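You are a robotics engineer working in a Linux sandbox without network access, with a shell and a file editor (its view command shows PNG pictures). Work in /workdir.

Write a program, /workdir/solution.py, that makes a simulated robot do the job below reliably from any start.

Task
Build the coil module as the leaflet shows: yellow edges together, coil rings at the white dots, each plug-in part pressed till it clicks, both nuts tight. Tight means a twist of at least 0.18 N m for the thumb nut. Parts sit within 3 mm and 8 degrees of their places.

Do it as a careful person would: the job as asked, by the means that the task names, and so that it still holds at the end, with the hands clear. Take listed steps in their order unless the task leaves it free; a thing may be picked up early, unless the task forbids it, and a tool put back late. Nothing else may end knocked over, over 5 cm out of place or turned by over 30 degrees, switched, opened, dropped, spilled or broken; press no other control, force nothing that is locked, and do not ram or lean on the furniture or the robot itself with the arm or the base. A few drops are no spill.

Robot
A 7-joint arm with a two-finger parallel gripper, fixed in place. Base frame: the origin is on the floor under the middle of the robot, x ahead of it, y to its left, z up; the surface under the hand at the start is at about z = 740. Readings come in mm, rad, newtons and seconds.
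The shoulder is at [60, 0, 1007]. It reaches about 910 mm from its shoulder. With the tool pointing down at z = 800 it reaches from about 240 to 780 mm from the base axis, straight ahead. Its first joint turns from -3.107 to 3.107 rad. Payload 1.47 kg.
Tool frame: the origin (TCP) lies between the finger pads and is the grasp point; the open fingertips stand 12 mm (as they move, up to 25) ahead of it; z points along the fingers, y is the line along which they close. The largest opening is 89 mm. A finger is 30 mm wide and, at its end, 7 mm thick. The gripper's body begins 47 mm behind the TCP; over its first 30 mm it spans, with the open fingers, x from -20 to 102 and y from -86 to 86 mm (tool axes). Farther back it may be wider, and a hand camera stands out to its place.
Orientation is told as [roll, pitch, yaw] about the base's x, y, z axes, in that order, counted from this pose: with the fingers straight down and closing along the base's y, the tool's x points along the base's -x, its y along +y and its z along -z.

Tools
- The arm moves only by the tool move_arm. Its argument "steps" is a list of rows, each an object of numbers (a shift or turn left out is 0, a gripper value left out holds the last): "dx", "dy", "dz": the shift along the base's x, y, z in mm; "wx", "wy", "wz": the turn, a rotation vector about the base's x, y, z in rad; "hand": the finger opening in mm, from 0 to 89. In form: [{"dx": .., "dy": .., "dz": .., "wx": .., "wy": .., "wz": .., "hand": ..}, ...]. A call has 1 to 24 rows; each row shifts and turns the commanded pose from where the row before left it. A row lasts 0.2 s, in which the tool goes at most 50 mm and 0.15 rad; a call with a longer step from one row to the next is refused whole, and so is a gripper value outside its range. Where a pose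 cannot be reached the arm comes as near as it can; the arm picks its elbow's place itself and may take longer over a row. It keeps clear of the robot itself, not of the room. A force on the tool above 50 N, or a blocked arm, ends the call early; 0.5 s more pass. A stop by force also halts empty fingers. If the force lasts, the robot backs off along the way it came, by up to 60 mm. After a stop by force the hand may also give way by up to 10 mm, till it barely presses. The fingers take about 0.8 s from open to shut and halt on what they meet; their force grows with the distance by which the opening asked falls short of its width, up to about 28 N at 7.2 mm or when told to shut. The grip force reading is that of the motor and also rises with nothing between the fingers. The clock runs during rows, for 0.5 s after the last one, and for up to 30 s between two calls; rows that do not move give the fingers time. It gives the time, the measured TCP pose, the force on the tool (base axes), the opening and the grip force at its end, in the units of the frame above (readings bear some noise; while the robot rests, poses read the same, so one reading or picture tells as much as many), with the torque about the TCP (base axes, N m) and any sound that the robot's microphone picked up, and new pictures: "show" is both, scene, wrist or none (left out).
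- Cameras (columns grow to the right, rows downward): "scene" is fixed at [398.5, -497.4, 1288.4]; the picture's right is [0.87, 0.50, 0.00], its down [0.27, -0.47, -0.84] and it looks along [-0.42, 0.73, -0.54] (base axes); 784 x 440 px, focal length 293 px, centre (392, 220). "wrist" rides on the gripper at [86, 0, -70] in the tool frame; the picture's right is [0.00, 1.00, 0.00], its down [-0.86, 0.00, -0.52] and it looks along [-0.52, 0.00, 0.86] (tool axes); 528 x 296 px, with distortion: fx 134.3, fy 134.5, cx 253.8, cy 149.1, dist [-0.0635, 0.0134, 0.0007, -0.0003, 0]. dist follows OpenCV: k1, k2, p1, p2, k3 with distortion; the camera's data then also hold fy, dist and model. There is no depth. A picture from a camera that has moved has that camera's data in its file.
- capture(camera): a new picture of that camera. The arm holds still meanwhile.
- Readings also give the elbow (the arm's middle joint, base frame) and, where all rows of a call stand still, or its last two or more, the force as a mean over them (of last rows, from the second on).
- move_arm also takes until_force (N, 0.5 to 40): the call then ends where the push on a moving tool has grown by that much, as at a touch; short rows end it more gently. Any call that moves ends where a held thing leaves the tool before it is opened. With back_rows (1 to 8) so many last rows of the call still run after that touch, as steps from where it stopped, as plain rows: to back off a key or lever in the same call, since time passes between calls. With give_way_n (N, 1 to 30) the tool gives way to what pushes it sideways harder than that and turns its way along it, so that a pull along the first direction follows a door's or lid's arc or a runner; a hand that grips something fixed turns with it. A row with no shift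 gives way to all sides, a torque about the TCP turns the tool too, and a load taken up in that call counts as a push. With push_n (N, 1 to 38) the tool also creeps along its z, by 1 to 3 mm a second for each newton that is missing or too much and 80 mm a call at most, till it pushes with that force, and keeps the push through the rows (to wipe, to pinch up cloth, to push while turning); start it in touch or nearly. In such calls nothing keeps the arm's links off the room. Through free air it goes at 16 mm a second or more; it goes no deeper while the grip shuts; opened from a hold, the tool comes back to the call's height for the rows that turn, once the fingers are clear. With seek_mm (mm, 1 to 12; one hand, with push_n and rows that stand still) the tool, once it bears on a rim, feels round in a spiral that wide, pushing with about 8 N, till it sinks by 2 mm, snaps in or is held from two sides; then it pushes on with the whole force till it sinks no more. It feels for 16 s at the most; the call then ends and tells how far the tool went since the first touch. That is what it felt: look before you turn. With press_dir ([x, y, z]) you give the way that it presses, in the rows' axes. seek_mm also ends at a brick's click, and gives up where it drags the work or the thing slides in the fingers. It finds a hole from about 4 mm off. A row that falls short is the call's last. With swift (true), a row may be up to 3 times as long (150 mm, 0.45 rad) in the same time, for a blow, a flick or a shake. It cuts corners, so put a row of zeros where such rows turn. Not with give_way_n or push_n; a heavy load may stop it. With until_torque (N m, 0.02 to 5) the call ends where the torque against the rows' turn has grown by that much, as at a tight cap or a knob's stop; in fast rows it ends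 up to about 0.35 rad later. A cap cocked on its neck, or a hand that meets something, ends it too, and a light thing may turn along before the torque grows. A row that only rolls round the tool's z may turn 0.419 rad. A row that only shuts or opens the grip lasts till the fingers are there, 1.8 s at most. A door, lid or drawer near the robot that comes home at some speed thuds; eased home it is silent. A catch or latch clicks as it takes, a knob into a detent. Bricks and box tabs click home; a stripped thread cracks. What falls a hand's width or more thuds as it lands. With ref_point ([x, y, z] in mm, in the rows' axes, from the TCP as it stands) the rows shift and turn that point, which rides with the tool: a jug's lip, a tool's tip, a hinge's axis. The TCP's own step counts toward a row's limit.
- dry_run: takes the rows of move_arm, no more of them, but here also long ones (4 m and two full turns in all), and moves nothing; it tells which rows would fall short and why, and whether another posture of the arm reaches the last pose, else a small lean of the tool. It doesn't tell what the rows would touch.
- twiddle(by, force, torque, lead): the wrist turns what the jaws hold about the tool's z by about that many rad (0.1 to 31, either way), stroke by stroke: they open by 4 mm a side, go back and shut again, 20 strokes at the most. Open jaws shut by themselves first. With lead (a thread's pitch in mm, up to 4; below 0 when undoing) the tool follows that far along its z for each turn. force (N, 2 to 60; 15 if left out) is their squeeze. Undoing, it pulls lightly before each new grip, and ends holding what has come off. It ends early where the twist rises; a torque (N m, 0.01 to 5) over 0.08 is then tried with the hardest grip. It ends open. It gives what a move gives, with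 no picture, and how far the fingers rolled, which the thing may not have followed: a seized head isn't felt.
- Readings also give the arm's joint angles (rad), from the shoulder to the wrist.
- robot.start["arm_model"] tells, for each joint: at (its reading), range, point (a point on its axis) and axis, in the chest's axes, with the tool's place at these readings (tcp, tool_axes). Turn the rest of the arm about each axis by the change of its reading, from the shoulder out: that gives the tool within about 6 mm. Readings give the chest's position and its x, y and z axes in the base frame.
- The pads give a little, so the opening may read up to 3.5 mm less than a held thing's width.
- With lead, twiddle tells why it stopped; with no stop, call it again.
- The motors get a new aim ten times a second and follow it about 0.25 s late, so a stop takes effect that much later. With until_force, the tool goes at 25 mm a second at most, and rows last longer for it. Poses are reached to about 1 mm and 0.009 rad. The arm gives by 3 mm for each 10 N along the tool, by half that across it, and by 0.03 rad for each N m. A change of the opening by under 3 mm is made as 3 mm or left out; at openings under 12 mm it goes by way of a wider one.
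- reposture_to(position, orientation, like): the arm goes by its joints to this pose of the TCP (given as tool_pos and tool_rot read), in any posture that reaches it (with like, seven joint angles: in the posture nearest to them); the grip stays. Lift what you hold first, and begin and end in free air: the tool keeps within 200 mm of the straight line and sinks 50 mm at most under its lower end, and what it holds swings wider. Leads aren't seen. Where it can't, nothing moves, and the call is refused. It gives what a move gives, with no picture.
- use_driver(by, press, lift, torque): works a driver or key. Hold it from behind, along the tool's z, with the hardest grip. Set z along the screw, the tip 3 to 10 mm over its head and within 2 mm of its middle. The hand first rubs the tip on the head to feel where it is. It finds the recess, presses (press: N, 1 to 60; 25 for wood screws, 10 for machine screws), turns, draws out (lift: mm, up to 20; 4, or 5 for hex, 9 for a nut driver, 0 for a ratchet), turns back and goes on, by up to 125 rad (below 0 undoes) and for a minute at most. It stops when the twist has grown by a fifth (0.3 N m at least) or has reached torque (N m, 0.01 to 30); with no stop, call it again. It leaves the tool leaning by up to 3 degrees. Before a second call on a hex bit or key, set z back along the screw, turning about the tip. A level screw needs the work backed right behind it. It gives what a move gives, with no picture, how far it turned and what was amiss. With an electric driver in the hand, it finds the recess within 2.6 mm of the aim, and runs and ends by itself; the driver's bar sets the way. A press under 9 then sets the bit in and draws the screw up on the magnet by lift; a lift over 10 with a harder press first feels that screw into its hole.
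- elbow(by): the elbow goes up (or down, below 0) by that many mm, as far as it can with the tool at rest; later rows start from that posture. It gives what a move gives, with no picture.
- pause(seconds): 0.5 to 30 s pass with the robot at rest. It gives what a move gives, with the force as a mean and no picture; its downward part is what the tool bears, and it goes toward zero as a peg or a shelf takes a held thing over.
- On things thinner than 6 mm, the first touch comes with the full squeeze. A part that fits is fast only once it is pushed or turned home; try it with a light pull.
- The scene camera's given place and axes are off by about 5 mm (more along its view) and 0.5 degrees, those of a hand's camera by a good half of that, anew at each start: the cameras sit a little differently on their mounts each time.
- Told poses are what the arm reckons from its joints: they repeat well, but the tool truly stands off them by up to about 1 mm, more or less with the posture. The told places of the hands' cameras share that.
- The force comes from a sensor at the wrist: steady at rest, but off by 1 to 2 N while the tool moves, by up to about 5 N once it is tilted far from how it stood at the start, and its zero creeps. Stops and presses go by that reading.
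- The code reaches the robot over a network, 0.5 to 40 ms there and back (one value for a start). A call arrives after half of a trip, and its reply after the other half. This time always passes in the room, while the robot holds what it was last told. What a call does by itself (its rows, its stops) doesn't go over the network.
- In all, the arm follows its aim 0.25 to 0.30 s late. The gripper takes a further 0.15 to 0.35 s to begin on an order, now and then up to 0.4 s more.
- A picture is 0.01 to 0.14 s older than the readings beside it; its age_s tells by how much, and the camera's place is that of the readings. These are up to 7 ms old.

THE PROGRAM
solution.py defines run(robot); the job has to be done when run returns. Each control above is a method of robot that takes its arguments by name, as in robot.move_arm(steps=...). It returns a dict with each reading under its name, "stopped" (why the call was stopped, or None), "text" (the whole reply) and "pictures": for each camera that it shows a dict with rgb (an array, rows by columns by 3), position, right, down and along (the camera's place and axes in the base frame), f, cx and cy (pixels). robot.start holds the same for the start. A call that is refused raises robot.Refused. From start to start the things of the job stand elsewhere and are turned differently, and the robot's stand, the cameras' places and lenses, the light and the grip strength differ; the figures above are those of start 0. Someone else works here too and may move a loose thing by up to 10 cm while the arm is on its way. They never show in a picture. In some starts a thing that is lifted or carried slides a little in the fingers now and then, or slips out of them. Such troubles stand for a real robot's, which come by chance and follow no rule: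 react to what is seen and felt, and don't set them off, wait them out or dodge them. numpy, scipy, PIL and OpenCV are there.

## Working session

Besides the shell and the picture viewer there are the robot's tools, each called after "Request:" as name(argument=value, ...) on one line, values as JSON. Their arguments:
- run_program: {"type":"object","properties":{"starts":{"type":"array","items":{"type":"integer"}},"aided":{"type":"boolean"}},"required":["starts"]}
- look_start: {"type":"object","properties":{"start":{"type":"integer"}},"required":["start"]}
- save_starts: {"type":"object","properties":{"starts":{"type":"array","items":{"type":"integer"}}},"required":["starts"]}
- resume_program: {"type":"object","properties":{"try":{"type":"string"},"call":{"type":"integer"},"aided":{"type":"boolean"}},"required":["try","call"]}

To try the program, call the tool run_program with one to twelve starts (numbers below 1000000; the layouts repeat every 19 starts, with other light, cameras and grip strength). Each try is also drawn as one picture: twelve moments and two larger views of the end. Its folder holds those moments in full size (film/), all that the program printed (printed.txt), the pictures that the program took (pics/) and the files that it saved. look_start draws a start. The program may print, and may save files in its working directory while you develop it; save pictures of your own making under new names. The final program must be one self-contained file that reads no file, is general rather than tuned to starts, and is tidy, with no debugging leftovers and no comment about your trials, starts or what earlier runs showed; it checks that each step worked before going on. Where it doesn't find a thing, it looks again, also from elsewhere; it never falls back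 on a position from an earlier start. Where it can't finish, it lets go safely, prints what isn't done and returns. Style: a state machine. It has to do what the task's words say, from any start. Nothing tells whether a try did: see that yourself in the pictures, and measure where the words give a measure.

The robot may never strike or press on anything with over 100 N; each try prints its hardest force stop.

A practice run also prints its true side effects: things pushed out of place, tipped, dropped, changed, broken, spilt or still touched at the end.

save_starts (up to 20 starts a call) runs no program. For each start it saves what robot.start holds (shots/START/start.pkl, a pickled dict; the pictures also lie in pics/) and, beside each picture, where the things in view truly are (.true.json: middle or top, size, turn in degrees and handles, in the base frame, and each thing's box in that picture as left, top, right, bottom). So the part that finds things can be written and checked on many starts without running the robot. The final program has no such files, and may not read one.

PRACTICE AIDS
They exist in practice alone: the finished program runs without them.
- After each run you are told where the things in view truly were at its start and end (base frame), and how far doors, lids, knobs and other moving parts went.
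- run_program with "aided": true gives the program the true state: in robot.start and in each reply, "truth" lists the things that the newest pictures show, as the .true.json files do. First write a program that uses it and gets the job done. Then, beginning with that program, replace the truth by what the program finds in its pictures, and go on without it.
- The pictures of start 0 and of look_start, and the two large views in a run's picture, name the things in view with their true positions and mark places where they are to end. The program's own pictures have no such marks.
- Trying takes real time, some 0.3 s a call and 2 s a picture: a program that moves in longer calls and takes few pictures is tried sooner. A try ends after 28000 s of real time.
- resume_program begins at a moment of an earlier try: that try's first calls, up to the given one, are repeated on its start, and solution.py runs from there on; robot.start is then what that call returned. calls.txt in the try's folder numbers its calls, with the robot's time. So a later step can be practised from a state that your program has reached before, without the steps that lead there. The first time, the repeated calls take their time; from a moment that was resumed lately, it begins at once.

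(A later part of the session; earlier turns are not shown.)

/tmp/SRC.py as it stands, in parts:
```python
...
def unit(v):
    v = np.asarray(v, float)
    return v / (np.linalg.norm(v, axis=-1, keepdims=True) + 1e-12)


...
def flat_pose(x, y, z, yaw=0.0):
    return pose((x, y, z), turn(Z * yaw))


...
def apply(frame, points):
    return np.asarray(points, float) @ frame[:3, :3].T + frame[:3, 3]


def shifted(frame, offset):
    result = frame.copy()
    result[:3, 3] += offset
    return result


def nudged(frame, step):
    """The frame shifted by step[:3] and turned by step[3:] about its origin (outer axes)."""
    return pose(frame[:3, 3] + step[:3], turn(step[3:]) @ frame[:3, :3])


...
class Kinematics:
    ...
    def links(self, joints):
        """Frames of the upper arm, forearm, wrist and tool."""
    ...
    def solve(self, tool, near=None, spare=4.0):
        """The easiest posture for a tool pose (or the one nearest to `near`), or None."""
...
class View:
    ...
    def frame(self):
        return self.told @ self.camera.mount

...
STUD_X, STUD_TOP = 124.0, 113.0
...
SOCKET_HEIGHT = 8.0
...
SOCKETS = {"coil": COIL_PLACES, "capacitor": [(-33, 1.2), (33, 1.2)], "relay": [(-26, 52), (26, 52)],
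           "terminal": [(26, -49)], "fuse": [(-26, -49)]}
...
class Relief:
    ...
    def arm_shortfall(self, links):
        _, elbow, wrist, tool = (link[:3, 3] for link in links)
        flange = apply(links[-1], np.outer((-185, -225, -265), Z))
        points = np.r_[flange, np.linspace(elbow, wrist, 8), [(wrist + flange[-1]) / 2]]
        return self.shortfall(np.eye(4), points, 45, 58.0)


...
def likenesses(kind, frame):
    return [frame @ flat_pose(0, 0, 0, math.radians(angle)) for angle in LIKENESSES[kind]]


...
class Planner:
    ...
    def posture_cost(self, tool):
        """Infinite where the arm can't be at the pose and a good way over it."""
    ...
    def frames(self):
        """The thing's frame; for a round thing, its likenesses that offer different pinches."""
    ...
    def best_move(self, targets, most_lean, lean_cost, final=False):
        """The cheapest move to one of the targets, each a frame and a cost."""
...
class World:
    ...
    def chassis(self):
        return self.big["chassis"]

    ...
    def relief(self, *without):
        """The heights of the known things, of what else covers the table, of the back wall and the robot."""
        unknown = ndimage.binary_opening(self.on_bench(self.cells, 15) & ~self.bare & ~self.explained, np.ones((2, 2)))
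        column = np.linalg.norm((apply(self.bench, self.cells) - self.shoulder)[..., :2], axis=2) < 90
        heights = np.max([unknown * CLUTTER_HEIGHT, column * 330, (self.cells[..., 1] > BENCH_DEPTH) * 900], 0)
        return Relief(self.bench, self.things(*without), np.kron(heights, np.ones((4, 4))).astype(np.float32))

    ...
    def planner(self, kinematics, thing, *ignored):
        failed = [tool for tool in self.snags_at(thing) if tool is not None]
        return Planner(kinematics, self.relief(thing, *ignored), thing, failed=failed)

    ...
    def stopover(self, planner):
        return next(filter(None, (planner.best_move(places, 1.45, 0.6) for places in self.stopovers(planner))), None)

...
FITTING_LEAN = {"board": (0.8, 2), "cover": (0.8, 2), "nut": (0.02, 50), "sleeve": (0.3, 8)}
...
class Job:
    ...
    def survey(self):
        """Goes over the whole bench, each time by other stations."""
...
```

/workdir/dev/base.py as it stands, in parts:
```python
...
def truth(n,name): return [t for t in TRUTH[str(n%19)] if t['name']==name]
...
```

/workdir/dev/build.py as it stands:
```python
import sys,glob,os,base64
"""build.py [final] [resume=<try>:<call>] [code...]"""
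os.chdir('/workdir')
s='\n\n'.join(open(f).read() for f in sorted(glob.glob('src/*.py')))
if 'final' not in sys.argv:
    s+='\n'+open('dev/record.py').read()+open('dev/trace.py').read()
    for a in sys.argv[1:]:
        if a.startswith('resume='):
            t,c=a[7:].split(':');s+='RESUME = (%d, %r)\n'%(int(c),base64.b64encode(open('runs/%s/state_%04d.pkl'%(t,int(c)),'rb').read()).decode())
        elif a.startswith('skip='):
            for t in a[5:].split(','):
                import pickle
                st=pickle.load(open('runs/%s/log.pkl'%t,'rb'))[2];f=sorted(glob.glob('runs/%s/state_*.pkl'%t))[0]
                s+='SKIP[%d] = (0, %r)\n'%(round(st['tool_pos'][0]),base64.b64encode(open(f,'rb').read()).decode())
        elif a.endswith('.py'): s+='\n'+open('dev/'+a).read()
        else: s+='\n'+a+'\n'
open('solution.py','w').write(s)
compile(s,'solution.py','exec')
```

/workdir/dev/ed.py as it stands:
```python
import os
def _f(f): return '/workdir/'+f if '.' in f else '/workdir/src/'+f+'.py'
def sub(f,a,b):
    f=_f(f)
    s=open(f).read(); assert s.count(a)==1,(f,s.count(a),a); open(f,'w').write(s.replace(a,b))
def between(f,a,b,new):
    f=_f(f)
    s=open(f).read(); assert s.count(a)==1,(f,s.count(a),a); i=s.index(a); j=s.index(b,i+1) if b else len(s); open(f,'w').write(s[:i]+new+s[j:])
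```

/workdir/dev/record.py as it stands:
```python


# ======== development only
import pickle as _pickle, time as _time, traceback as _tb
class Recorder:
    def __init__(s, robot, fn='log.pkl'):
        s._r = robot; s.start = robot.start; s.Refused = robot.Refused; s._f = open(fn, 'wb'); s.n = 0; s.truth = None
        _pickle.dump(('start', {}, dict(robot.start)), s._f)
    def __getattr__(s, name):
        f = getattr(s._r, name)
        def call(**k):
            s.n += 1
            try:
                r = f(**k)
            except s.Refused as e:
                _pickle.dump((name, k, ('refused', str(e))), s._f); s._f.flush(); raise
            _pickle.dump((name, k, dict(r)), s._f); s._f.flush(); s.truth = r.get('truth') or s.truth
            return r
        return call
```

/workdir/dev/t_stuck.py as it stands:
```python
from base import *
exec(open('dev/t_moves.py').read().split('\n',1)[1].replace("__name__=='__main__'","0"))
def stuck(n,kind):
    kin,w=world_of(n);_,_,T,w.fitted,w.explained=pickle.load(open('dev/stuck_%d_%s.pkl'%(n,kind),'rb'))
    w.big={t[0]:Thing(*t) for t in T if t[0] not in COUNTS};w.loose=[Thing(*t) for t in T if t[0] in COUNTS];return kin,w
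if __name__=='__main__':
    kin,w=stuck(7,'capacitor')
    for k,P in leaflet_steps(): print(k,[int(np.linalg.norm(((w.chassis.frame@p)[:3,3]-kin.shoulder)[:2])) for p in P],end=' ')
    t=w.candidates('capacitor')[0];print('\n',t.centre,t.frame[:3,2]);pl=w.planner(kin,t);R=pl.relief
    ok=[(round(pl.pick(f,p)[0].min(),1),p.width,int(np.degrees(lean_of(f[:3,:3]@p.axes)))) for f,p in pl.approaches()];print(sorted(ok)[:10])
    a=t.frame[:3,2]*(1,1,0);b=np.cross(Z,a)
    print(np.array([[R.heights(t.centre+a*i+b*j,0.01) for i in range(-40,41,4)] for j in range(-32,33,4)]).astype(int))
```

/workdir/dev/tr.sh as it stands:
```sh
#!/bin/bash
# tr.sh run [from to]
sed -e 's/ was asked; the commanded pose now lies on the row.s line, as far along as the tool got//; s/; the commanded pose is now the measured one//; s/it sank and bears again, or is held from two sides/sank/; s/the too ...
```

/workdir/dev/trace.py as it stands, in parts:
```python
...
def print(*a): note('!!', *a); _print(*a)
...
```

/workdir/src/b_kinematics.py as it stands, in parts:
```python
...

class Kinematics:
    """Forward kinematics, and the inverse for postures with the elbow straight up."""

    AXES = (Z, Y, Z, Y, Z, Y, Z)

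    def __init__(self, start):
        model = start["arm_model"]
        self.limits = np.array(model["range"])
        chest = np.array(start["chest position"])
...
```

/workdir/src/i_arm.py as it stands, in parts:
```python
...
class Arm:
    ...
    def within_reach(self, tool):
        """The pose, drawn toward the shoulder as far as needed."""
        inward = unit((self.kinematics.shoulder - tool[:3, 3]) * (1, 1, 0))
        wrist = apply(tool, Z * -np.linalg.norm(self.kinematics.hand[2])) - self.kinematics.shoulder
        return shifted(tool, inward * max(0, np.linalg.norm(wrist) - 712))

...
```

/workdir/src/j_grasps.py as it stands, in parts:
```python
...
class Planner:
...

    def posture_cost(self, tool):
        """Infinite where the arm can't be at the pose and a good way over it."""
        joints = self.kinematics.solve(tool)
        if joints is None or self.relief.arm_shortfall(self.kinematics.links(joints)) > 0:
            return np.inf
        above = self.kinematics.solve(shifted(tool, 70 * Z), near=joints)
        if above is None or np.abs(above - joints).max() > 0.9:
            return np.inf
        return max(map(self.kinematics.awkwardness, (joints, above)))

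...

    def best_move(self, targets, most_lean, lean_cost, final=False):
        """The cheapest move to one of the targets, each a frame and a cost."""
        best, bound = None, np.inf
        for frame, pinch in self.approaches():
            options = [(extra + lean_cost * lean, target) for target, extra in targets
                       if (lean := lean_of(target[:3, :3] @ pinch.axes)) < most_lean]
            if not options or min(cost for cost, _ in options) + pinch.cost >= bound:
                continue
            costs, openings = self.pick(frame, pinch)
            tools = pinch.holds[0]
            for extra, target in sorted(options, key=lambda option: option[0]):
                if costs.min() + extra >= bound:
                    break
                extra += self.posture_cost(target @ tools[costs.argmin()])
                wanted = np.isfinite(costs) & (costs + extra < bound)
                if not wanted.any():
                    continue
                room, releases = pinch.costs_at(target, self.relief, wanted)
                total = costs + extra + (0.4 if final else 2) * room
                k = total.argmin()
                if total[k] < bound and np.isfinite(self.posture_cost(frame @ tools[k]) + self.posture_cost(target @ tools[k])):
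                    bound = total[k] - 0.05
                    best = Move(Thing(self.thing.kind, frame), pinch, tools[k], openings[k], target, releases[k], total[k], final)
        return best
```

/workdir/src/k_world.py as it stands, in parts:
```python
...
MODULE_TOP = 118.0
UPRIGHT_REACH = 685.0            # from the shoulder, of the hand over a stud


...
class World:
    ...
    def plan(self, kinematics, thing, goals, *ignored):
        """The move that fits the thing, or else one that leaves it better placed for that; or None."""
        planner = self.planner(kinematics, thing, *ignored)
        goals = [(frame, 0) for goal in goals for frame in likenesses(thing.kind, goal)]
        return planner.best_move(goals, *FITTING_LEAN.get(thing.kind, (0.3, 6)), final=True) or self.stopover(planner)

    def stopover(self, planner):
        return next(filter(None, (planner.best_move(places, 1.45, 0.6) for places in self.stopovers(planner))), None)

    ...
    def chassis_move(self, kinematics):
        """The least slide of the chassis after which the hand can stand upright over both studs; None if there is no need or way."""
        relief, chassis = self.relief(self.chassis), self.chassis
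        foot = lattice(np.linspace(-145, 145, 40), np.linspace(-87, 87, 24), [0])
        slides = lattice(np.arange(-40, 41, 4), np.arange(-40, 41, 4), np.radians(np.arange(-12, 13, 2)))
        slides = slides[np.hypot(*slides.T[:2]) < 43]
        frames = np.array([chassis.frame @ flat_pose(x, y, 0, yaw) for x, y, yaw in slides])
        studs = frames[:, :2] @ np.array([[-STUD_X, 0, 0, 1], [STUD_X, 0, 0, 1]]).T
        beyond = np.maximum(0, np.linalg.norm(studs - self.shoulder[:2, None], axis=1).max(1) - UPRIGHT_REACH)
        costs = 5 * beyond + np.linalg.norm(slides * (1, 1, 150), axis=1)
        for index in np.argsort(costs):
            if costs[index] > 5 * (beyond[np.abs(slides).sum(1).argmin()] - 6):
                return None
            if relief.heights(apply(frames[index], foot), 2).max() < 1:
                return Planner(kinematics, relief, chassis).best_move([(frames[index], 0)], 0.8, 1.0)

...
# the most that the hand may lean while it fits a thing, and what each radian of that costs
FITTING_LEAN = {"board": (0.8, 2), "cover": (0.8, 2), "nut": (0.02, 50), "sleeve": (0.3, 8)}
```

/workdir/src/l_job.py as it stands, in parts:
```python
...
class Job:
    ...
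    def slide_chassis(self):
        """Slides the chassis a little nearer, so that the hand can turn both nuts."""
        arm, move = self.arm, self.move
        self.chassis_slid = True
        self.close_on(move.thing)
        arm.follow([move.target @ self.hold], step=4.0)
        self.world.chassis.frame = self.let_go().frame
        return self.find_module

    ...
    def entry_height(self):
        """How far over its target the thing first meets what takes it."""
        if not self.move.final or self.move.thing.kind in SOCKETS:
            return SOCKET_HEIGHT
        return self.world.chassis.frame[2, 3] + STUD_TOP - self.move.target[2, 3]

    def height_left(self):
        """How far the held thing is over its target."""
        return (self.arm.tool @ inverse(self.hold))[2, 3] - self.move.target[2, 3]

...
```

```bash
cd /workdir/dev && cat > e.py <<'EOF'
from ed import *
between('j_grasps','''    def posture_cost(self, tool):''','''        if above is None or''','''    def posture_cost(self, tool, rise=70):
        """Infinite where the arm can't be at the pose and that far over it."""
        joints = self.kinematics.solve(tool)
        if joints is None or self.relief.arm_shortfall(self.kinematics.links(joints)) > 0:
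            return np.inf
        above = self.kinematics.solve(shifted(tool, rise * Z), near=joints)
''')
sub('j_grasps','''lean_cost, final=False):
        """The cheapest move to one of the targets, each a frame and a cost."""''','''lean_cost, final=False, rise=70):
        """The cheapest move to one of the targets, each a frame and a cost, coming down on it from `rise` higher."""''')
sub('j_grasps','''extra += self.posture_cost(target @ tools[costs.argmin()])''','''extra += self.posture_cost(target @ tools[costs.argmin()], rise)''')
sub('j_grasps','''self.posture_cost(target @ tools[k]))''','''self.posture_cost(target @ tools[k], rise))''')
between('k_world','''        goals = [(frame, 0) for goal in goals''','''    def stopover(self''','''        rise = self.entry_height(thing.kind, goals[0]) + 24
        targets = [(frame, 0) for goal in goals for frame in likenesses(thing.kind, goal)]
        targets += [(tipped, 3) for frame, _ in targets if (tipped := self.tipped(thing.kind, frame)) is not None]
        return planner.best_move(targets, *FITTING_LEAN.get(thing.kind, (0.3, 6)), True, rise) or self.stopover(planner)

    def entry_height(self, kind, goal):
        """How far over its place a part first meets what takes it."""
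        return SOCKET_HEIGHT if kind in SOCKETS else self.chassis.frame[2, 3] + STUD_TOP - goal[2, 3]

    def tipped(self, kind, goal):
        """The goal tipped a little toward the robot, where an upright hand falls just short of it; else None."""
        wrist = goal[:3, 3] + Z * (WRIST_HEIGHT + 75) - self.shoulder
        angle = (np.linalg.norm(wrist) - WRIST_REACH) / WRIST_HEIGHT
        if (kind in SOCKETS or kind == "nut") and 0 < angle < 0.125:
            return nudged(goal, np.r_[0, 0, 0, unit(np.cross(wrist, Z)) * angle])
        return None

''')
sub('k_world','''"nut": (0.02, 50)''','''"nut": (0.07, 50)''')
sub('k_world','''UPRIGHT_REACH = 685.0            # from the shoulder, of the hand over a stud
''','''# places on the chassis that need an upright hand, and how far from the shoulder they may be for that
UPRIGHT_PLACES = np.array([(-STUD_X, 0, 694), (STUD_X, 0, 694), *[(*at, 715) for at in SOCKETS["relay"]]])
''')
between('k_world','''        studs = frames[:, :2]''','''        costs = 5 * beyond''','''        places = frames[:, :2, :2] @ UPRIGHT_PLACES[:, :2].T + frames[:, :2, 3:] - self.shoulder[:2, None]
        beyond = np.maximum(0, np.linalg.norm(places, axis=1) - UPRIGHT_PLACES[:, 2]).max(1)
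''')
sub('k_world','''can stand upright over both studs''','''can stand upright where it has to''')
between('l_job','''        """How far over its target the thing first meets''','''    def height_left''','''        return self.world.entry_height(self.move.thing.kind, self.move.target) if self.move.final else SOCKET_HEIGHT

''')
sub('l_job','''so that the hand can turn both nuts''','''so that the hand gets at all of it''')
sub('i_arm','''        wrist = apply(tool, Z * -np.linalg.norm(self.kinematics.hand[2])) - self.kinematics.shoulder
        return shifted(tool, inward * max(0, np.linalg.norm(wrist) - 712))''','''        wrist = apply(tool, -Z * WRIST_HEIGHT) - self.kinematics.shoulder
        return shifted(tool, inward * max(0, np.linalg.norm(wrist) - WRIST_REACH))''')
sub('b_kinematics','''class Kinematics:''','''WRIST_HEIGHT = 270.0             # behind the TCP
WRIST_REACH = 712.0              # from the shoulder, with some stretch left


class Kinematics:''')
EOF
python e.py; cat > x.py <<'EOF'
from t_stuck import *
st,_=survey(7);kin=Kinematics(st);print(kin.hand,np.linalg.norm(kin.upper)+np.linalg.norm(kin.fore))
for n in range(19):
    t=truth(n,'module chassis')[0];f=flat_pose(*t['centre'][:2],740,np.radians(t['yaw']))
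    print(n,[int(np.linalg.norm(apply(f,(x,y,0))[:2]-(60,0))) for x,y,_ in UPRIGHT_PLACES],end='; ')
EOF
python x.py; cd ..; export OMP_NUM_THREADS=1; (python dev/t_moves.py q 9 > /tmp/a.txt &); python dev/t_moves.py v 7; cat /tmp/a.txt
```

```text
[-75.98  -0.13 246.81] 648.8495160737089
0 [592, 592, 632, 632]; 1 [617, 564, 635, 624]; 2 [602, 602, 642, 642]; 3 [615, 573, 637, 629]; 4 [584, 615, 636, 642]; 5 [556, 526, 582, 576]; 6 [609, 566, 631, 622]; 7 [735, 692, 759, 750]; 8 [635, 624, 671, 669]; 9 [644, 625, 676, 673]; 10 [627, 569, 643, 631]; 11 [554, 546, 589, 588]; 12 [582, 565, 614, 611]; 13 [678, 657, 710, 706]; 14 [576, 585, 619, 621]; 15 [598, 520, 604, 589]; 16 [674, 668, 713, 711]; 17 [602, 619, 648, 652]; 18 [579, 552, 607, 602]; 7 32 moves 140s slide | Fboa w38 o50/50 31>30 c1.8 | Fcoi w2 o14/14 0>0 c0.3 | Fcoi w2 o14/14 0>0 c0.3 | Fcoi w2 o14/14 1>0 c0.3 | Fcoi w2 o14/14 0>0 c0.6 | scoi w7 o19/19 60>38 c3.7 | Fcoi w7 o19/19 0>0 c0.8 | scoi w7 o19/19 54>30 c3.5 | Fcoi w7 o19/19 0>0 c0.9 | scoi w7 o19/19 36>30 c2.3 | scoi w7 o19/19 7>83 c3.0 | Fcoi w7 o19/19 8>7 c1.6 | scoi w7 o19/19 2>83 c3.5 | Fcoi w7 o19/19 8>7 c1.7 | scap w18 o30/30 15>75 c1.5 | Fcap w18 o30/30 0>0 c0.3 | scap w39 o47/51 7>8 c2.9 | scap w18 o30/30 15>75 c1.8 | Fcap w18 o30/26 0>0 c0.5 | srel w29 o41/41 15>75 c2.4 | Frel w29 o41/37 7>7 c2.1 | srel w29 o37/41 36>30 c3.8 | Frel w13 o25/25 0>5 c4.2 | ster w31 o43/43 16>75 c2.6 | Fter w14 o26/26 0>0 c0.3 | sfus w29 o41/41 34>52 c4.4 | Ffus w9 o21/21 0>0 c0.6 | Fsle w15 o27/23 0>0 c0.2 | Fsle w15 o27/23 7>7 c1.2 | Fcov w60 o72/72 14>15 c1.7 | Fnut w26 o38/38 4>0 c0.6 | Fnut w26 o38/38 0>0 c0.5
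9 35 moves 109s scoi w7 o19/19 21>75 c4.2 | scoi w67 o72/79 10>22 c6.5 | scoi w7 o19/19 55>45 c5.1 | scoi w46 o58/58 18>0 c5.8 | scap w18 o30/30 26>22 c4.1
```

```bash
cd /workdir/dev && cat > e.py <<'EOF'
from ed import *
sub('k_world','''        targets += [(tipped, 3) for frame, _ in targets if (tipped := self.tipped(thing.kind, frame)) is not None]
''','''        targets += [tipped for frame, _ in targets for tipped in self.tipped(thing.kind, frame)]
''')
between('k_world','''    def tipped(self''','''    def stopover(self''','''    def tipped(self, kind, goal):
        """The goal tipped a little toward the robot, with costs, where an upright hand may fall short of it."""
        outward = (goal[:3, 3] - self.shoulder) * (1, 1, 0)
        angles = np.radians((1.5, 3, 4.5, 6)) if np.linalg.norm(outward) > 695 and kind in [*SOCKETS, "nut"] else ()
        return [(nudged(goal, np.r_[0, 0, 0, np.cross(unit(outward), Z) * angle]), 1 + 30 * angle) for angle in angles]

''')
sub('i_arm','''        wrist = apply(tool, -Z * WRIST_HEIGHT) - self.kinematics.shoulder
        return shifted(tool, inward * max(0, np.linalg.norm(wrist) - WRIST_REACH))''','''        wrist = apply(tool, Z * -np.linalg.norm(self.kinematics.hand[2])) - self.kinematics.shoulder
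        return shifted(tool, inward * max(0, np.linalg.norm(wrist) - 712))''')
sub('b_kinematics','''WRIST_HEIGHT = 270.0             # behind the TCP
WRIST_REACH = 712.0              # from the shoulder, with some stretch left


class Kinematics:''','class Kinematics:')
sub('i_arm','np.linalg.norm(self.kinematics.hand[2])','self.kinematics.hand[2]')
EOF
python e.py; cd ..; python dev/build.py; cat > /tmp/mon.sh <<'EOF'
for i in $(seq 1 12); do sleep 240; (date; free -m | sed -n 2p; top -bn1 | sed -n '3p;8,13p' | cut -c1-90) >> /tmp/mon.txt; done
EOF
rm -f /tmp/mon.txt; (nohup bash /tmp/mon.sh >/dev/null 2>&1 &)
```

```text
(no output)
```

Request:
run_program(starts=[7,1,15,16], aided=true)

```text
start 7: the program ran to its end; ended at 2194 s after 986 calls; force stops 0; side effects: none; picture: runs/023_start7/film.png
truly, at the start (base frame, mm): module chassis middle [462.0, 577.0, 796.0], turned -45.0 degrees; circuit board middle [265.0, 794.0, 772.0], turned -127.0 degrees; spacer sleeve middle [331.0, 517.0, 788.0], turned -50.0 degrees; spacer sleeve middle [445.0, 378.0, 788.0], turned -50.0 degrees; guard cover middle [732.0, 359.0, 772.0], turned -43.0 degrees; plug-in coil middle [-12.0, 654.0, 745.0], turned -74.0 degrees; plug-in coil middle [57.0, 613.0, 747.0], turned 166.0 degrees; plug-in coil middle [170.0, 585.0, 783.0], turned -45.0 degrees; plug-in coil middle [203.0, 491.0, 751.0], turned -37.0 degrees; plug-in coil middle [46.0, 745.0, 747.0], turned 123.0 degrees; plug-in coil middle [160.0, 663.0, 783.0], turned -45.0 degrees; plug-in coil middle [204.0, 619.0, 783.0], turned -45.0 degrees; plug-in coil middle [247.0, 576.0, 783.0], turned -45.0 degrees; capacitor middle [682.0, 108.0, 749.0], turned 130.0 degrees; capacitor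 middle [587.0, 366.0, 749.0], turned -51.0 degrees; relay middle [583.0, 113.0, 746.0], turned -22.0 degrees
truly, at the end (base frame, mm): module chassis middle [460.0, 545.0, 796.0], turned -46.0 degrees; circuit board middle [461.0, 544.0, 776.0], turned -46.0 degrees; spacer sleeve middle [374.0, 634.0, 799.0], turned 37.0 degrees; spacer sleeve middle [547.0, 456.0, 799.0], turned 34.0 degrees; guard cover middle [461.0, 545.0, 850.0], turned -46.0 degrees; plug-in coil middle [442.0, 638.0, 795.0], turned -45.0 degrees; plug-in coil middle [418.0, 614.0, 795.0], turned -46.0 degrees; plug-in coil middle [481.0, 452.0, 795.0], turned -46.0 degrees; plug-in coil middle [369.0, 567.0, 795.0], turned -46.0 degrees; plug-in coil middle [554.0, 523.0, 795.0], turned -45.0 degrees; plug-in coil middle [529.0, 499.0, 795.0], turned -47.0 degrees; plug-in coil middle [505.0, 476.0, 795.0], turned -47.0 degrees; plug-in coil middle [394.0, 590.0, 795.0], turned -47.0 degrees; capacitor middle [485.0, 522.0, 781.0], turned -52.0 degrees; capacitor middle [439.0, 569.0, 781.0], turned -50.0 degrees; relay middle [479.0, 599.0, 780.0], turned 134.0 degrees
The coil module is built.

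start 1: the program ran to its end; ended at 2356 s after 1087 calls; force stops 0; side effects: none; picture: runs/023_start1/film.png
truly, at the start (base frame, mm): module chassis middle [371.0, 488.0, 796.0], turned -45.0 degrees; circuit board middle [166.0, 732.0, 776.0], turned -45.0 degrees; spacer sleeve middle [172.0, 443.0, 788.0], turned -45.0 degrees; spacer sleeve middle [300.0, 317.0, 788.0], turned -45.0 degrees; guard cover middle [608.0, 265.0, 772.0], turned -43.0 degrees; plug-in coil middle [-91.0, 610.0, 747.0], turned 146.0 degrees; plug-in coil middle [20.0, 594.0, 783.0], turned -45.0 degrees; plug-in coil middle [-9.0, 526.0, 747.0], turned -48.0 degrees; plug-in coil middle [64.0, 492.0, 753.0], turned 51.0 degrees; plug-in coil middle [10.0, 672.0, 783.0], turned -45.0 degrees; plug-in coil middle [85.0, 660.0, 752.0], turned -43.0 degrees; plug-in coil middle [98.0, 584.0, 783.0], turned -45.0 degrees; plug-in coil middle [142.0, 540.0, 783.0], turned -45.0 degrees; capacitor middle [509.0, 78.0, 749.0], turned 175.0 degrees; capacitor middle [373.0, 150.0, 749.0], turned -27.0 degrees; relay middle [648.0, 419.0, 746.0], turned -180.0 degrees
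truly, at the end (base frame, mm): module chassis middle [371.0, 488.0, 796.0], turned -45.0 degrees; circuit board middle [371.0, 487.0, 776.0], turned -45.0 degrees; spacer sleeve middle [458.0, 401.0, 799.0], turned 17.0 degrees; spacer sleeve middle [283.0, 575.0, 799.0], turned -46.0 degrees; guard cover middle [371.0, 487.0, 850.0], turned -45.0 degrees; plug-in coil middle [351.0, 580.0, 795.0], turned -45.0 degrees; plug-in coil middle [393.0, 396.0, 795.0], turned -45.0 degrees; plug-in coil middle [279.0, 508.0, 795.0], turned -45.0 degrees; plug-in coil middle [464.0, 468.0, 795.0], turned -45.0 degrees; plug-in coil middle [327.0, 557.0, 795.0], turned -45.0 degrees; plug-in coil middle [303.0, 532.0, 795.0], turned -44.0 degrees; plug-in coil middle [417.0, 420.0, 795.0], turned -45.0 degrees; plug-in coil middle [440.0, 444.0, 795.0], turned -45.0 degrees; capacitor middle [396.0, 466.0, 782.0], turned -44.0 degrees; capacitor middle [349.0, 512.0, 781.0], turned -48.0 degrees; relay middle [389.0, 542.0, 779.0], turned 136.0 degrees
carry: the module is not where it was
carry: the way was blocked: stopped in row 11: the held thing left the tool; the commanded pose is now the measured one
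the relay is not where it was
carry: the way was blocked: stopped in row 5: the held thing left the tool; the commanded pose is now the measured one
The coil module is built.

start 15: the program ran to its end; ended at 2417 s after 1116 calls; force stops 0; side effects: none; picture: runs/023_start15/film.png
truly, at the start (base frame, mm): module chassis middle [301.0, 491.0, 796.0], turned -45.0 degrees; circuit board middle [143.0, 800.0, 770.0], turned 36.0 degrees; spacer sleeve middle [115.0, 428.0, 788.0], turned -45.0 degrees; spacer sleeve middle [241.0, 300.0, 788.0], turned -45.0 degrees; guard cover middle [587.0, 271.0, 772.0], turned -47.0 degrees; plug-in coil middle [-151.0, 630.0, 754.0], turned 112.0 degrees; plug-in coil middle [-86.0, 524.0, 746.0], turned 88.0 degrees; plug-in coil middle [-30.0, 484.0, 747.0], turned 65.0 degrees; plug-in coil middle [-5.0, 446.0, 747.0], turned -121.0 degrees; plug-in coil middle [-117.0, 728.0, 747.0], turned -99.0 degrees; plug-in coil middle [-13.0, 658.0, 747.0], turned -2.0 degrees; plug-in coil middle [9.0, 587.0, 783.0], turned -39.0 degrees; plug-in coil middle [57.0, 547.0, 783.0], turned -39.0 degrees; capacitor middle [294.0, 184.0, 749.0], turned 63.0 degrees; capacitor middle [271.0, 351.0, 749.0], turned 40.0 degrees; relay middle [410.0, 269.0, 746.0], turned 163.0 degrees
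truly, at the end (base frame, mm): module chassis middle [301.0, 491.0, 796.0], turned -45.0 degrees; circuit board middle [301.0, 490.0, 776.0], turned -45.0 degrees; spacer sleeve middle [389.0, 404.0, 799.0], turned 22.0 degrees; spacer sleeve middle [213.0, 579.0, 799.0], turned 119.0 degrees; guard cover middle [301.0, 491.0, 850.0], turned -45.0 degrees; plug-in coil middle [370.0, 447.0, 795.0], turned -45.0 degrees; plug-in coil middle [209.0, 512.0, 795.0], turned -46.0 degrees; plug-in coil middle [394.0, 471.0, 795.0], turned -46.0 degrees; plug-in coil middle [233.0, 536.0, 795.0], turned -45.0 degrees; plug-in coil middle [257.0, 559.0, 795.0], turned -45.0 degrees; plug-in coil middle [281.0, 584.0, 795.0], turned -45.0 degrees; plug-in coil middle [322.0, 399.0, 795.0], turned -45.0 degrees; plug-in coil middle [346.0, 422.0, 795.0], turned -45.0 degrees; capacitor middle [325.0, 469.0, 782.0], turned -44.0 degrees; capacitor middle [279.0, 515.0, 782.0], turned -20.0 degrees; relay middle [319.0, 546.0, 779.0], turned -45.0 degrees
carry: the way was blocked: stopped in row 15: the held thing left the tool; the commanded pose is now the measured one
the coil is not where it was
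The coil module is built.

start 16: the program ran to its end; ended at 2426 s after 1091 calls; force stops 0; side effects: none; picture: runs/023_start16/film.png
truly, at the start (base frame, mm): module chassis middle [479.0, 510.0, 796.0], turned -41.0 degrees; circuit board middle [254.0, 805.0, 776.0], turned -147.0 degrees; spacer sleeve middle [226.0, 458.0, 788.0], turned -24.0 degrees; spacer sleeve middle [390.0, 384.0, 788.0], turned -24.0 degrees; guard cover middle [682.0, 286.0, 772.0], turned -45.0 degrees; plug-in coil middle [-25.0, 613.0, 752.0], turned 173.0 degrees; plug-in coil middle [85.0, 560.0, 759.0], turned 110.0 degrees; plug-in coil middle [69.0, 486.0, 747.0], turned 16.0 degrees; plug-in coil middle [178.0, 410.0, 747.0], turned 134.0 degrees; plug-in coil middle [26.0, 675.0, 783.0], turned -40.0 degrees; plug-in coil middle [73.0, 635.0, 783.0], turned -40.0 degrees; plug-in coil middle [120.0, 595.0, 783.0], turned -40.0 degrees; plug-in coil middle [185.0, 567.0, 756.0], turned -19.0 degrees; capacitor middle [721.0, 378.0, 749.0], turned 45.0 degrees; capacitor middle [378.0, 231.0, 749.0], turned 125.0 degrees; relay middle [691.0, 104.0, 746.0], turned 157.0 degrees
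truly, at the end (base frame, mm): module chassis middle [479.0, 510.0, 796.0], turned -41.0 degrees; circuit board middle [479.0, 510.0, 776.0], turned -41.0 degrees; spacer sleeve middle [572.0, 429.0, 799.0], turned 45.0 degrees; guard cover middle [479.0, 510.0, 850.0], turned -41.0 degrees; plug-in coil middle [409.0, 551.0, 795.0], turned -41.0 degrees; plug-in coil middle [387.0, 525.0, 795.0], turned -41.0 degrees; plug-in coil middle [454.0, 602.0, 795.0], turned -41.0 degrees; plug-in coil middle [431.0, 576.0, 795.0], turned -41.0 degrees; plug-in coil middle [506.0, 420.0, 795.0], turned -42.0 degrees; plug-in coil middle [529.0, 445.0, 795.0], turned -42.0 degrees; plug-in coil middle [551.0, 471.0, 795.0], turned -42.0 degrees; plug-in coil middle [574.0, 496.0, 795.0], turned -41.0 degrees; capacitor middle [506.0, 490.0, 781.0], turned 47.0 degrees; capacitor middle [456.0, 533.0, 781.0], turned -57.0 degrees; relay middle [494.0, 566.0, 779.0], turned 139.0 degrees; relay middle [533.0, 532.0, 779.0], turned 139.0 degrees
pick: the capacitor is not as it was seen
the capacitor is not where it was
pick: the nut is not between the pads as it should be
The coil module is built.
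```

```bash
cd /workdir; sed -n '1,8p;33,40p' /tmp/mon.txt; for s in 7 1 15 16; do echo "== $s $(grep -h finish runs/023_start$s/trace.txt) $(tail -1 runs/023_start$s/trace.txt)"; W=140 dev/tr.sh 023_start$s | grep -A12 '\] screw\|slide_chassis' | grep "by': 25\|push_n\|slide" | sed 's/{.by.: 25.*0.27}//; s/moment.*rolled/rolled/; s/  */ /g; s/F\[[^]]*\] gap [0-9.]*//; s/the twist at the wrist rose to the torque asked for/TIGHT/' | tr '\n' ';'; echo; grep -h "FIT\|seating" runs/023_start$s/trace.txt | awk '/FIT/{k=$2;next}{printf "%s %s %s; ",k,$2,$3} END{print ""}'; done
```

```text
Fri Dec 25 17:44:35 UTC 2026
Mem:            3984        1602        2121          13         485        2382
%Cpu(s): 91.8 us,  6.1 sy,  0.0 ni,  0.0 id,  0.0 wa,  0.0 hi,  0.0 si,  2.0 st 
17523 agent     20   0  741528 362084  53248 R  46.3   8.9   0:56.59 python3.13
17532 agent     20   0  758984 379684  53356 R  46.3   9.3   1:02.49 python3.13
17528 agent     20   0  748952 369656  53392 R  41.6   9.1   0:58.23 python3.13
17508 agent     20   0  765628 386272  53288 R  37.0   9.5   0:57.12 python3.13
   43 root      39  19       0      0      0 R   9.3   0.0   1:31.53 khugepaged
17019 root      20   0       0      0      0 I   4.8   0.0   0:14.26 kdamond.0
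    2 root      20   0       0      0      0 S   0.0   0.0   0:00.03 kthreadd
    3 root      20   0       0      0      0 S   0.0   0.0   0:00.00 pool_work+
    4 root       0 -20       0      0      0 I   0.0   0.0   0:00.00 kworker/R+
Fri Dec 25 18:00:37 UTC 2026
Mem:            3984        1631        2167          13         412        2352
%Cpu(s):  9.5 us,  4.8 sy,  0.0 ni, 85.7 id,  0.0 wa,  0.0 hi,  0.0 si,  0.0 st 
17523 agent     20   0  738212 358824  53348 S  14.6   8.8   3:46.54 python3.13
== 7 [985 t=2193 r=3522] finish END 501 MB 401 s cpu 20
[61 t=114 r=370] slide_chassis; 945 {'push_n': 6}  left 6.2 off [-0.1 -0.4] ; 946  left 2.9 off [-0.2 -0.3] moment: [-0.02, -0.14, -0.02] | fing; 947  left 0.7 off [ 0.1 -0.4] moment: [0.06, -0.13, 0.0] | fingers; 948  left -0.3 off [0.7 0.2] the twist at the wrist rose to the tor; 979 {'push_n': 6, 'seek_mm': 3}  left 5.1 off [-0.9 -0.4] #3: sank went [-0.7, -0.3, -4.5]; 980  left 3.0 off [-3.3 -7.4] moment: [-0.03, -0.13, 0.01] | finge; 981  left -0.2 off [-2. -8.1] moment: [0.04, -0.15, -0.01] | fing; 982  left -0.6 off [0.9 6.4] the twist at the wrist rose to the tor;
board 0.0 0.42; sleeve -2.0 0.46; sleeve -0.5 0.46; cover 1.5 0.46; nut 0.0 0.55; nut 1.0 0.51; 
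== 1 [1086 t=2355 r=4103] finish END 492 MB 428 s cpu 20
 1019 {'push_n': 6}  left 4.9 off [-1.1 0.8] ; 1020  left 2.4 off [-1.1 0.4] moment: [0.12, -0.08, -0.01] | fing; 1021  left 1.0 off [-1.1 0.2] moment: [0.18, -0.05, -0.01] | fing; 1022  left 0.6 off [-1.7 0.8] the twist at the wrist rose to the t; 1080 {'push_n': 6}  left 4.8 off [-0.1 -0. ] ; 1081  left 2.0 off [-4.3 -3.2] moment: [0.06, -0.05, 0.0] | finger; 1082  left -0.0 off [-3.3 -2.5] moment: [0.09, -0.11, 0.0] | finge; 1083  left -0.5 off [1.6 3.1] the twist at the wrist rose to the to;
board -0.5 0.46; sleeve 2.0 0.40; sleeve -3.0 0.44; cover 0.5 0.44; nut 0.0 0.63; nut -0.5 0.59; 
== 15 [1115 t=2416 r=3753] finish END 502 MB 464 s cpu 20
 1071 {'push_n': 6}  left 4.9 off [-0.9 0.8] ; 1072  left 2.3 off [-0.7 0.9] moment: [0.07, -0.01, -0.01] | fing; 1073  left 0.8 off [-0.7 1.6] moment: [0.03, -0.08, -0.01] | fing; 1074  left 1.0 off [-0.4 1.7] the twist at the wrist rose to the t; 1109 {'push_n': 6}  left 4.9 off [-0.5 0.1] ; 1110  left 2.5 off [0.9 1. ] moment: [0.05, -0.1, 0.0] | fingers r; 1111  left -0.4 off [0.2 0.7] moment: [0.08, -0.02, 0.0] | fingers; 1112  left -0.1 off [0.1 0.1] the twist at the wrist rose to the to;
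board 0.5 0.37; sleeve -1.0 0.31; sleeve 0.0 0.41; cover 0.0 0.43; nut -1.5 0.55; nut -2.0 0.68; 
== 16 [1090 t=2424 r=3831] finish END 499 MB 421 s cpu 20
 999 {'push_n': 6}  left 4.7 off [-1.1 0.8] ; 1000  left 2.7 off [-1.1 -0.4] moment: [-0.04, 0.26, 0.0] | finger; 1001  left 2.0 off [-1.4 -0.3] moment: [0.0, 0.25, -0.01] | finger; 1002  left 0.4 off [-0.6 -0.2] the twist at the wrist rose to the t; 1084 {'push_n': 6}  left 4.9 off [-0.4 -0.4] ; 1085  left 3.0 off [0.4 0.5] moment: [-0.02, 0.27, 0.0] | fingers ; 1086  left 0.5 off [-0.4 -0.7] moment: [-0.05, 0.28, 0.0] | finger; 1087  left -0.3 off [-1.3 -0. ] the twist at the wrist rose to the ;
board 1.0 0.45; sleeve 0.5 0.40; sleeve -2.0 0.36; cover 0.5 0.42; nut 0.0 0.60; nut -1.5 0.51; 
```

```bash
cd /workdir && W=150 dev/tr.sh 023_start1 | grep -B6 -A14 '!! carry: the module' | cut -c1-150; W=150 dev/tr.sh 023_start16 | grep -v "module by" | grep -B5 -A16 '!! pick: the nut'; for s in 7 1 15 16; do W=150 dev/tr.sh 023_start$s | grep -A30 "FIT cover" | grep -A5 thread | grep -v "inspect\|nut\|seating\|thread"; done
```

```text
    coil 0.55 at [ 84.8 658.8 752.5] tilt 74 TO [ 0.2  1.2 -0.5]
    FIT coil w7 o19/19 lean 59>15 c4.6 hold [19.  14.9 69.4]
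      242 {'uf': 6} F[-1.1  0.3  0.7] gap 19.2   
      243 0.0 F[-1.  -0.1  0.7] gap 6.8   
      in_hand [-1.7  0.   4.8] [-0.  -0.3  0. ] TO(tool) [ 3.   0.4 -3.3] tilt 37/37
      module by 1 0.00 [0. 0. 0.] 0.00
!! carry: the module is not where it was
[250 t=508 r=904] recover
      in_hand [-1.  -0.   0.3] [-0.  -0.3 -0. ] TO(tool) [ 4.3 -0.6 -2.7] tilt 75/74
[257 t=517 r=918] set_down
      258 {'uf': 3} F[-0.6  0.4  0.6] gap 6.5 left -4.3 off [0.5 0.1]  #12: touch 
      259 19.0 F[-0.9  0.3  0.2] gap 18.7 left -4.1 off [ 0. -1.]   
[260 t=522 r=925] find_module
      module by 3 0.56 [ 0.   0.5 -0. ] -0.15
[272 t=545 r=953] inspect
    coil 0.51 at [ 63.6 491.8 753.3] tilt 82 TO [ 0.4  0.2 -0.3]
    stop coil w7 o19/19 lean 12>83 c5.0 hold [19.  21.7 65.4]
      286 {'uf': 6} F[-0.7  0.1 -0.1] gap 18.5   
      287 0.0 F[-0.7 -0.7  0.3] gap 6.8   
      in_hand [-1.6 -0.  -0.1] [-0.  -0.6  0. ] TO(tool) [1.9 0.8 0.9] tilt 1/1
[295 t=593 r=1014] set_down
[1005 t=2097 r=3014] inspect
    nut 0.51 at [308.  373.2 748.9] tilt 12 TO [ 78.  151.8  46.1]
    FIT nut w26 o38/38 lean 12>0 c0.5 hold [ 0.  10.  29.7]
      1023 {'uf': 6} F[ 1.4  0.2 -0.3] gap 38.0   
      1024 0.0 F[ 1.3  0.1 -0.3] gap 28.4   
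!! pick: the nut is not between the pads as it should be
[1024 t=2133 r=3050] recover
      1025 38.0 F[ 1.7  0.1 -0.3] gap 38.0   
[1026 t=2135 r=3051] inspect
    nut 0.57 at [309.4 375.9 752.1] tilt 90 TO [ 76.6 149.1  42.9]
    stop nut w26 o38/38 lean 60>30 c3.3 hold [  0.  -14.9  31.1]
      1044 {'uf': 6} F[1.7 0.  1.1] gap 37.6   
      1045 0.0 F[1.3 0.1 1.5] gap 25.2   
      in_hand [0.7 0.  1. ] [0.  0.2 0. ]
[1054 t=2210 r=3137] set_down
      1055 {'uf': 3} F[ 0.6 -0.1 -0.1] gap 25.2 left 0.9 off [-0.1  0.5]  #10: touch 
      1056 38.0 F[ 1.3  0.1 -0.8] gap 38.3 left 1.1 off [-0.  0.]   
[1057 t=2215 r=3141] inspect
    nut 0.75 at [318.9 332.8 747.2] tilt 0 TO [ 67.1 192.2  47.8]
    FIT nut w26 o38/38 lean 0>0 c0.1 hold [ 0.   0.  28.2]
      1072 {'uf': 6} F[ 1.1  0.3 -0.3] gap 37.6   
      1073 0.0 F[ 1.3  0.4 -0.4] gap 25.2   
      911 {'uf': 5} F[-1.8 -1.1  0.5] gap 59.9 left 1.2 off [0.2 0.9]  #7: touch 
      912 {'push_n': 5} F[-1.6 -1.1  3.2] gap 59.9 left 1.2 off [0.5 0.6]   
      913 72.0 F[-1.  -0.1 -0.2] gap 71.6 left 1.1 off [0.4 0.4]   
      990 {'uf': 5} F[ 0.   0.1 -0.9] gap 60.1 left -1.2 off [0.  0.2]  #8: touch 
      991 {'push_n': 5} F[ 0.1 -0.2  2.6] gap 60.1 left -1.3 off [0.1 0.2]   
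      992 72.0 F[-0.3 -1.   0. ] gap 72.3 left -1.2 off [-0. -0.]   
      1030 {'uf': 5} F[ 0.7  1.2 -2.8] gap 60.2 left 1.5 off [-0.1  1. ]  #7: touch 
      1031 {'push_n': 5} F[-0.4 -0.4  3.7] gap 60.2 left 0.5 off [0.8 1. ]   
      1032 72.0 F[-0.4 -0.1 -0.5] gap 72.3 left 0.7 off [0.8 0.8]   
      930 {'uf': 5} F[ 1.4  0.3 -2. ] gap 59.9 left 1.7 off [-0.6  0.3]  #8: touch 
      931 {'push_n': 5} F[ 0.2 -1.3  4.1] gap 59.9 left 1.7 off [-0.1  0.8]   
      932 72.0 F[ 1.4  0.1 -0.7] gap 72.0 left 1.7 off [-0.2  0.6]   
```

```bash
cd /workdir; ls; ls runs | tail -20; wc -l src/*; ls runs/023_start7 | head -20
```

```text
dev
mont.py
old
pics
runs
shots
solution.py
src
start0
v
019_start0
019_start11
019_start2
019_start3
020_start0
020_start11
020_start2
020_start3
021_start10
021_start6
021_start8
021_start9
022_start10
022_start6
022_start8
022_start9
023_start1
023_start15
023_start16
023_start7
   116 src/a_geometry.py
    86 src/b_kinematics.py
   127 src/c_shapes.py
   162 src/d_view.py
    48 src/e_hand.py
   130 src/f_models.py
   224 src/g_search.py
    57 src/h_relief.py
   181 src/i_arm.py
   185 src/j_grasps.py
   348 src/k_world.py
   443 src/l_job.py
  2107 total
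calls.txt
film
film.png
log.pkl
pics
printed.txt
solution.py
state_0078.pkl
state_0110.pkl
state_0139.pkl
state_0166.pkl
state_0197.pkl
state_0224.pkl
state_0275.pkl
state_0328.pkl
state_0411.pkl
state_0463.pkl
state_0516.pkl
state_0599.pkl
state_0655.pkl
```

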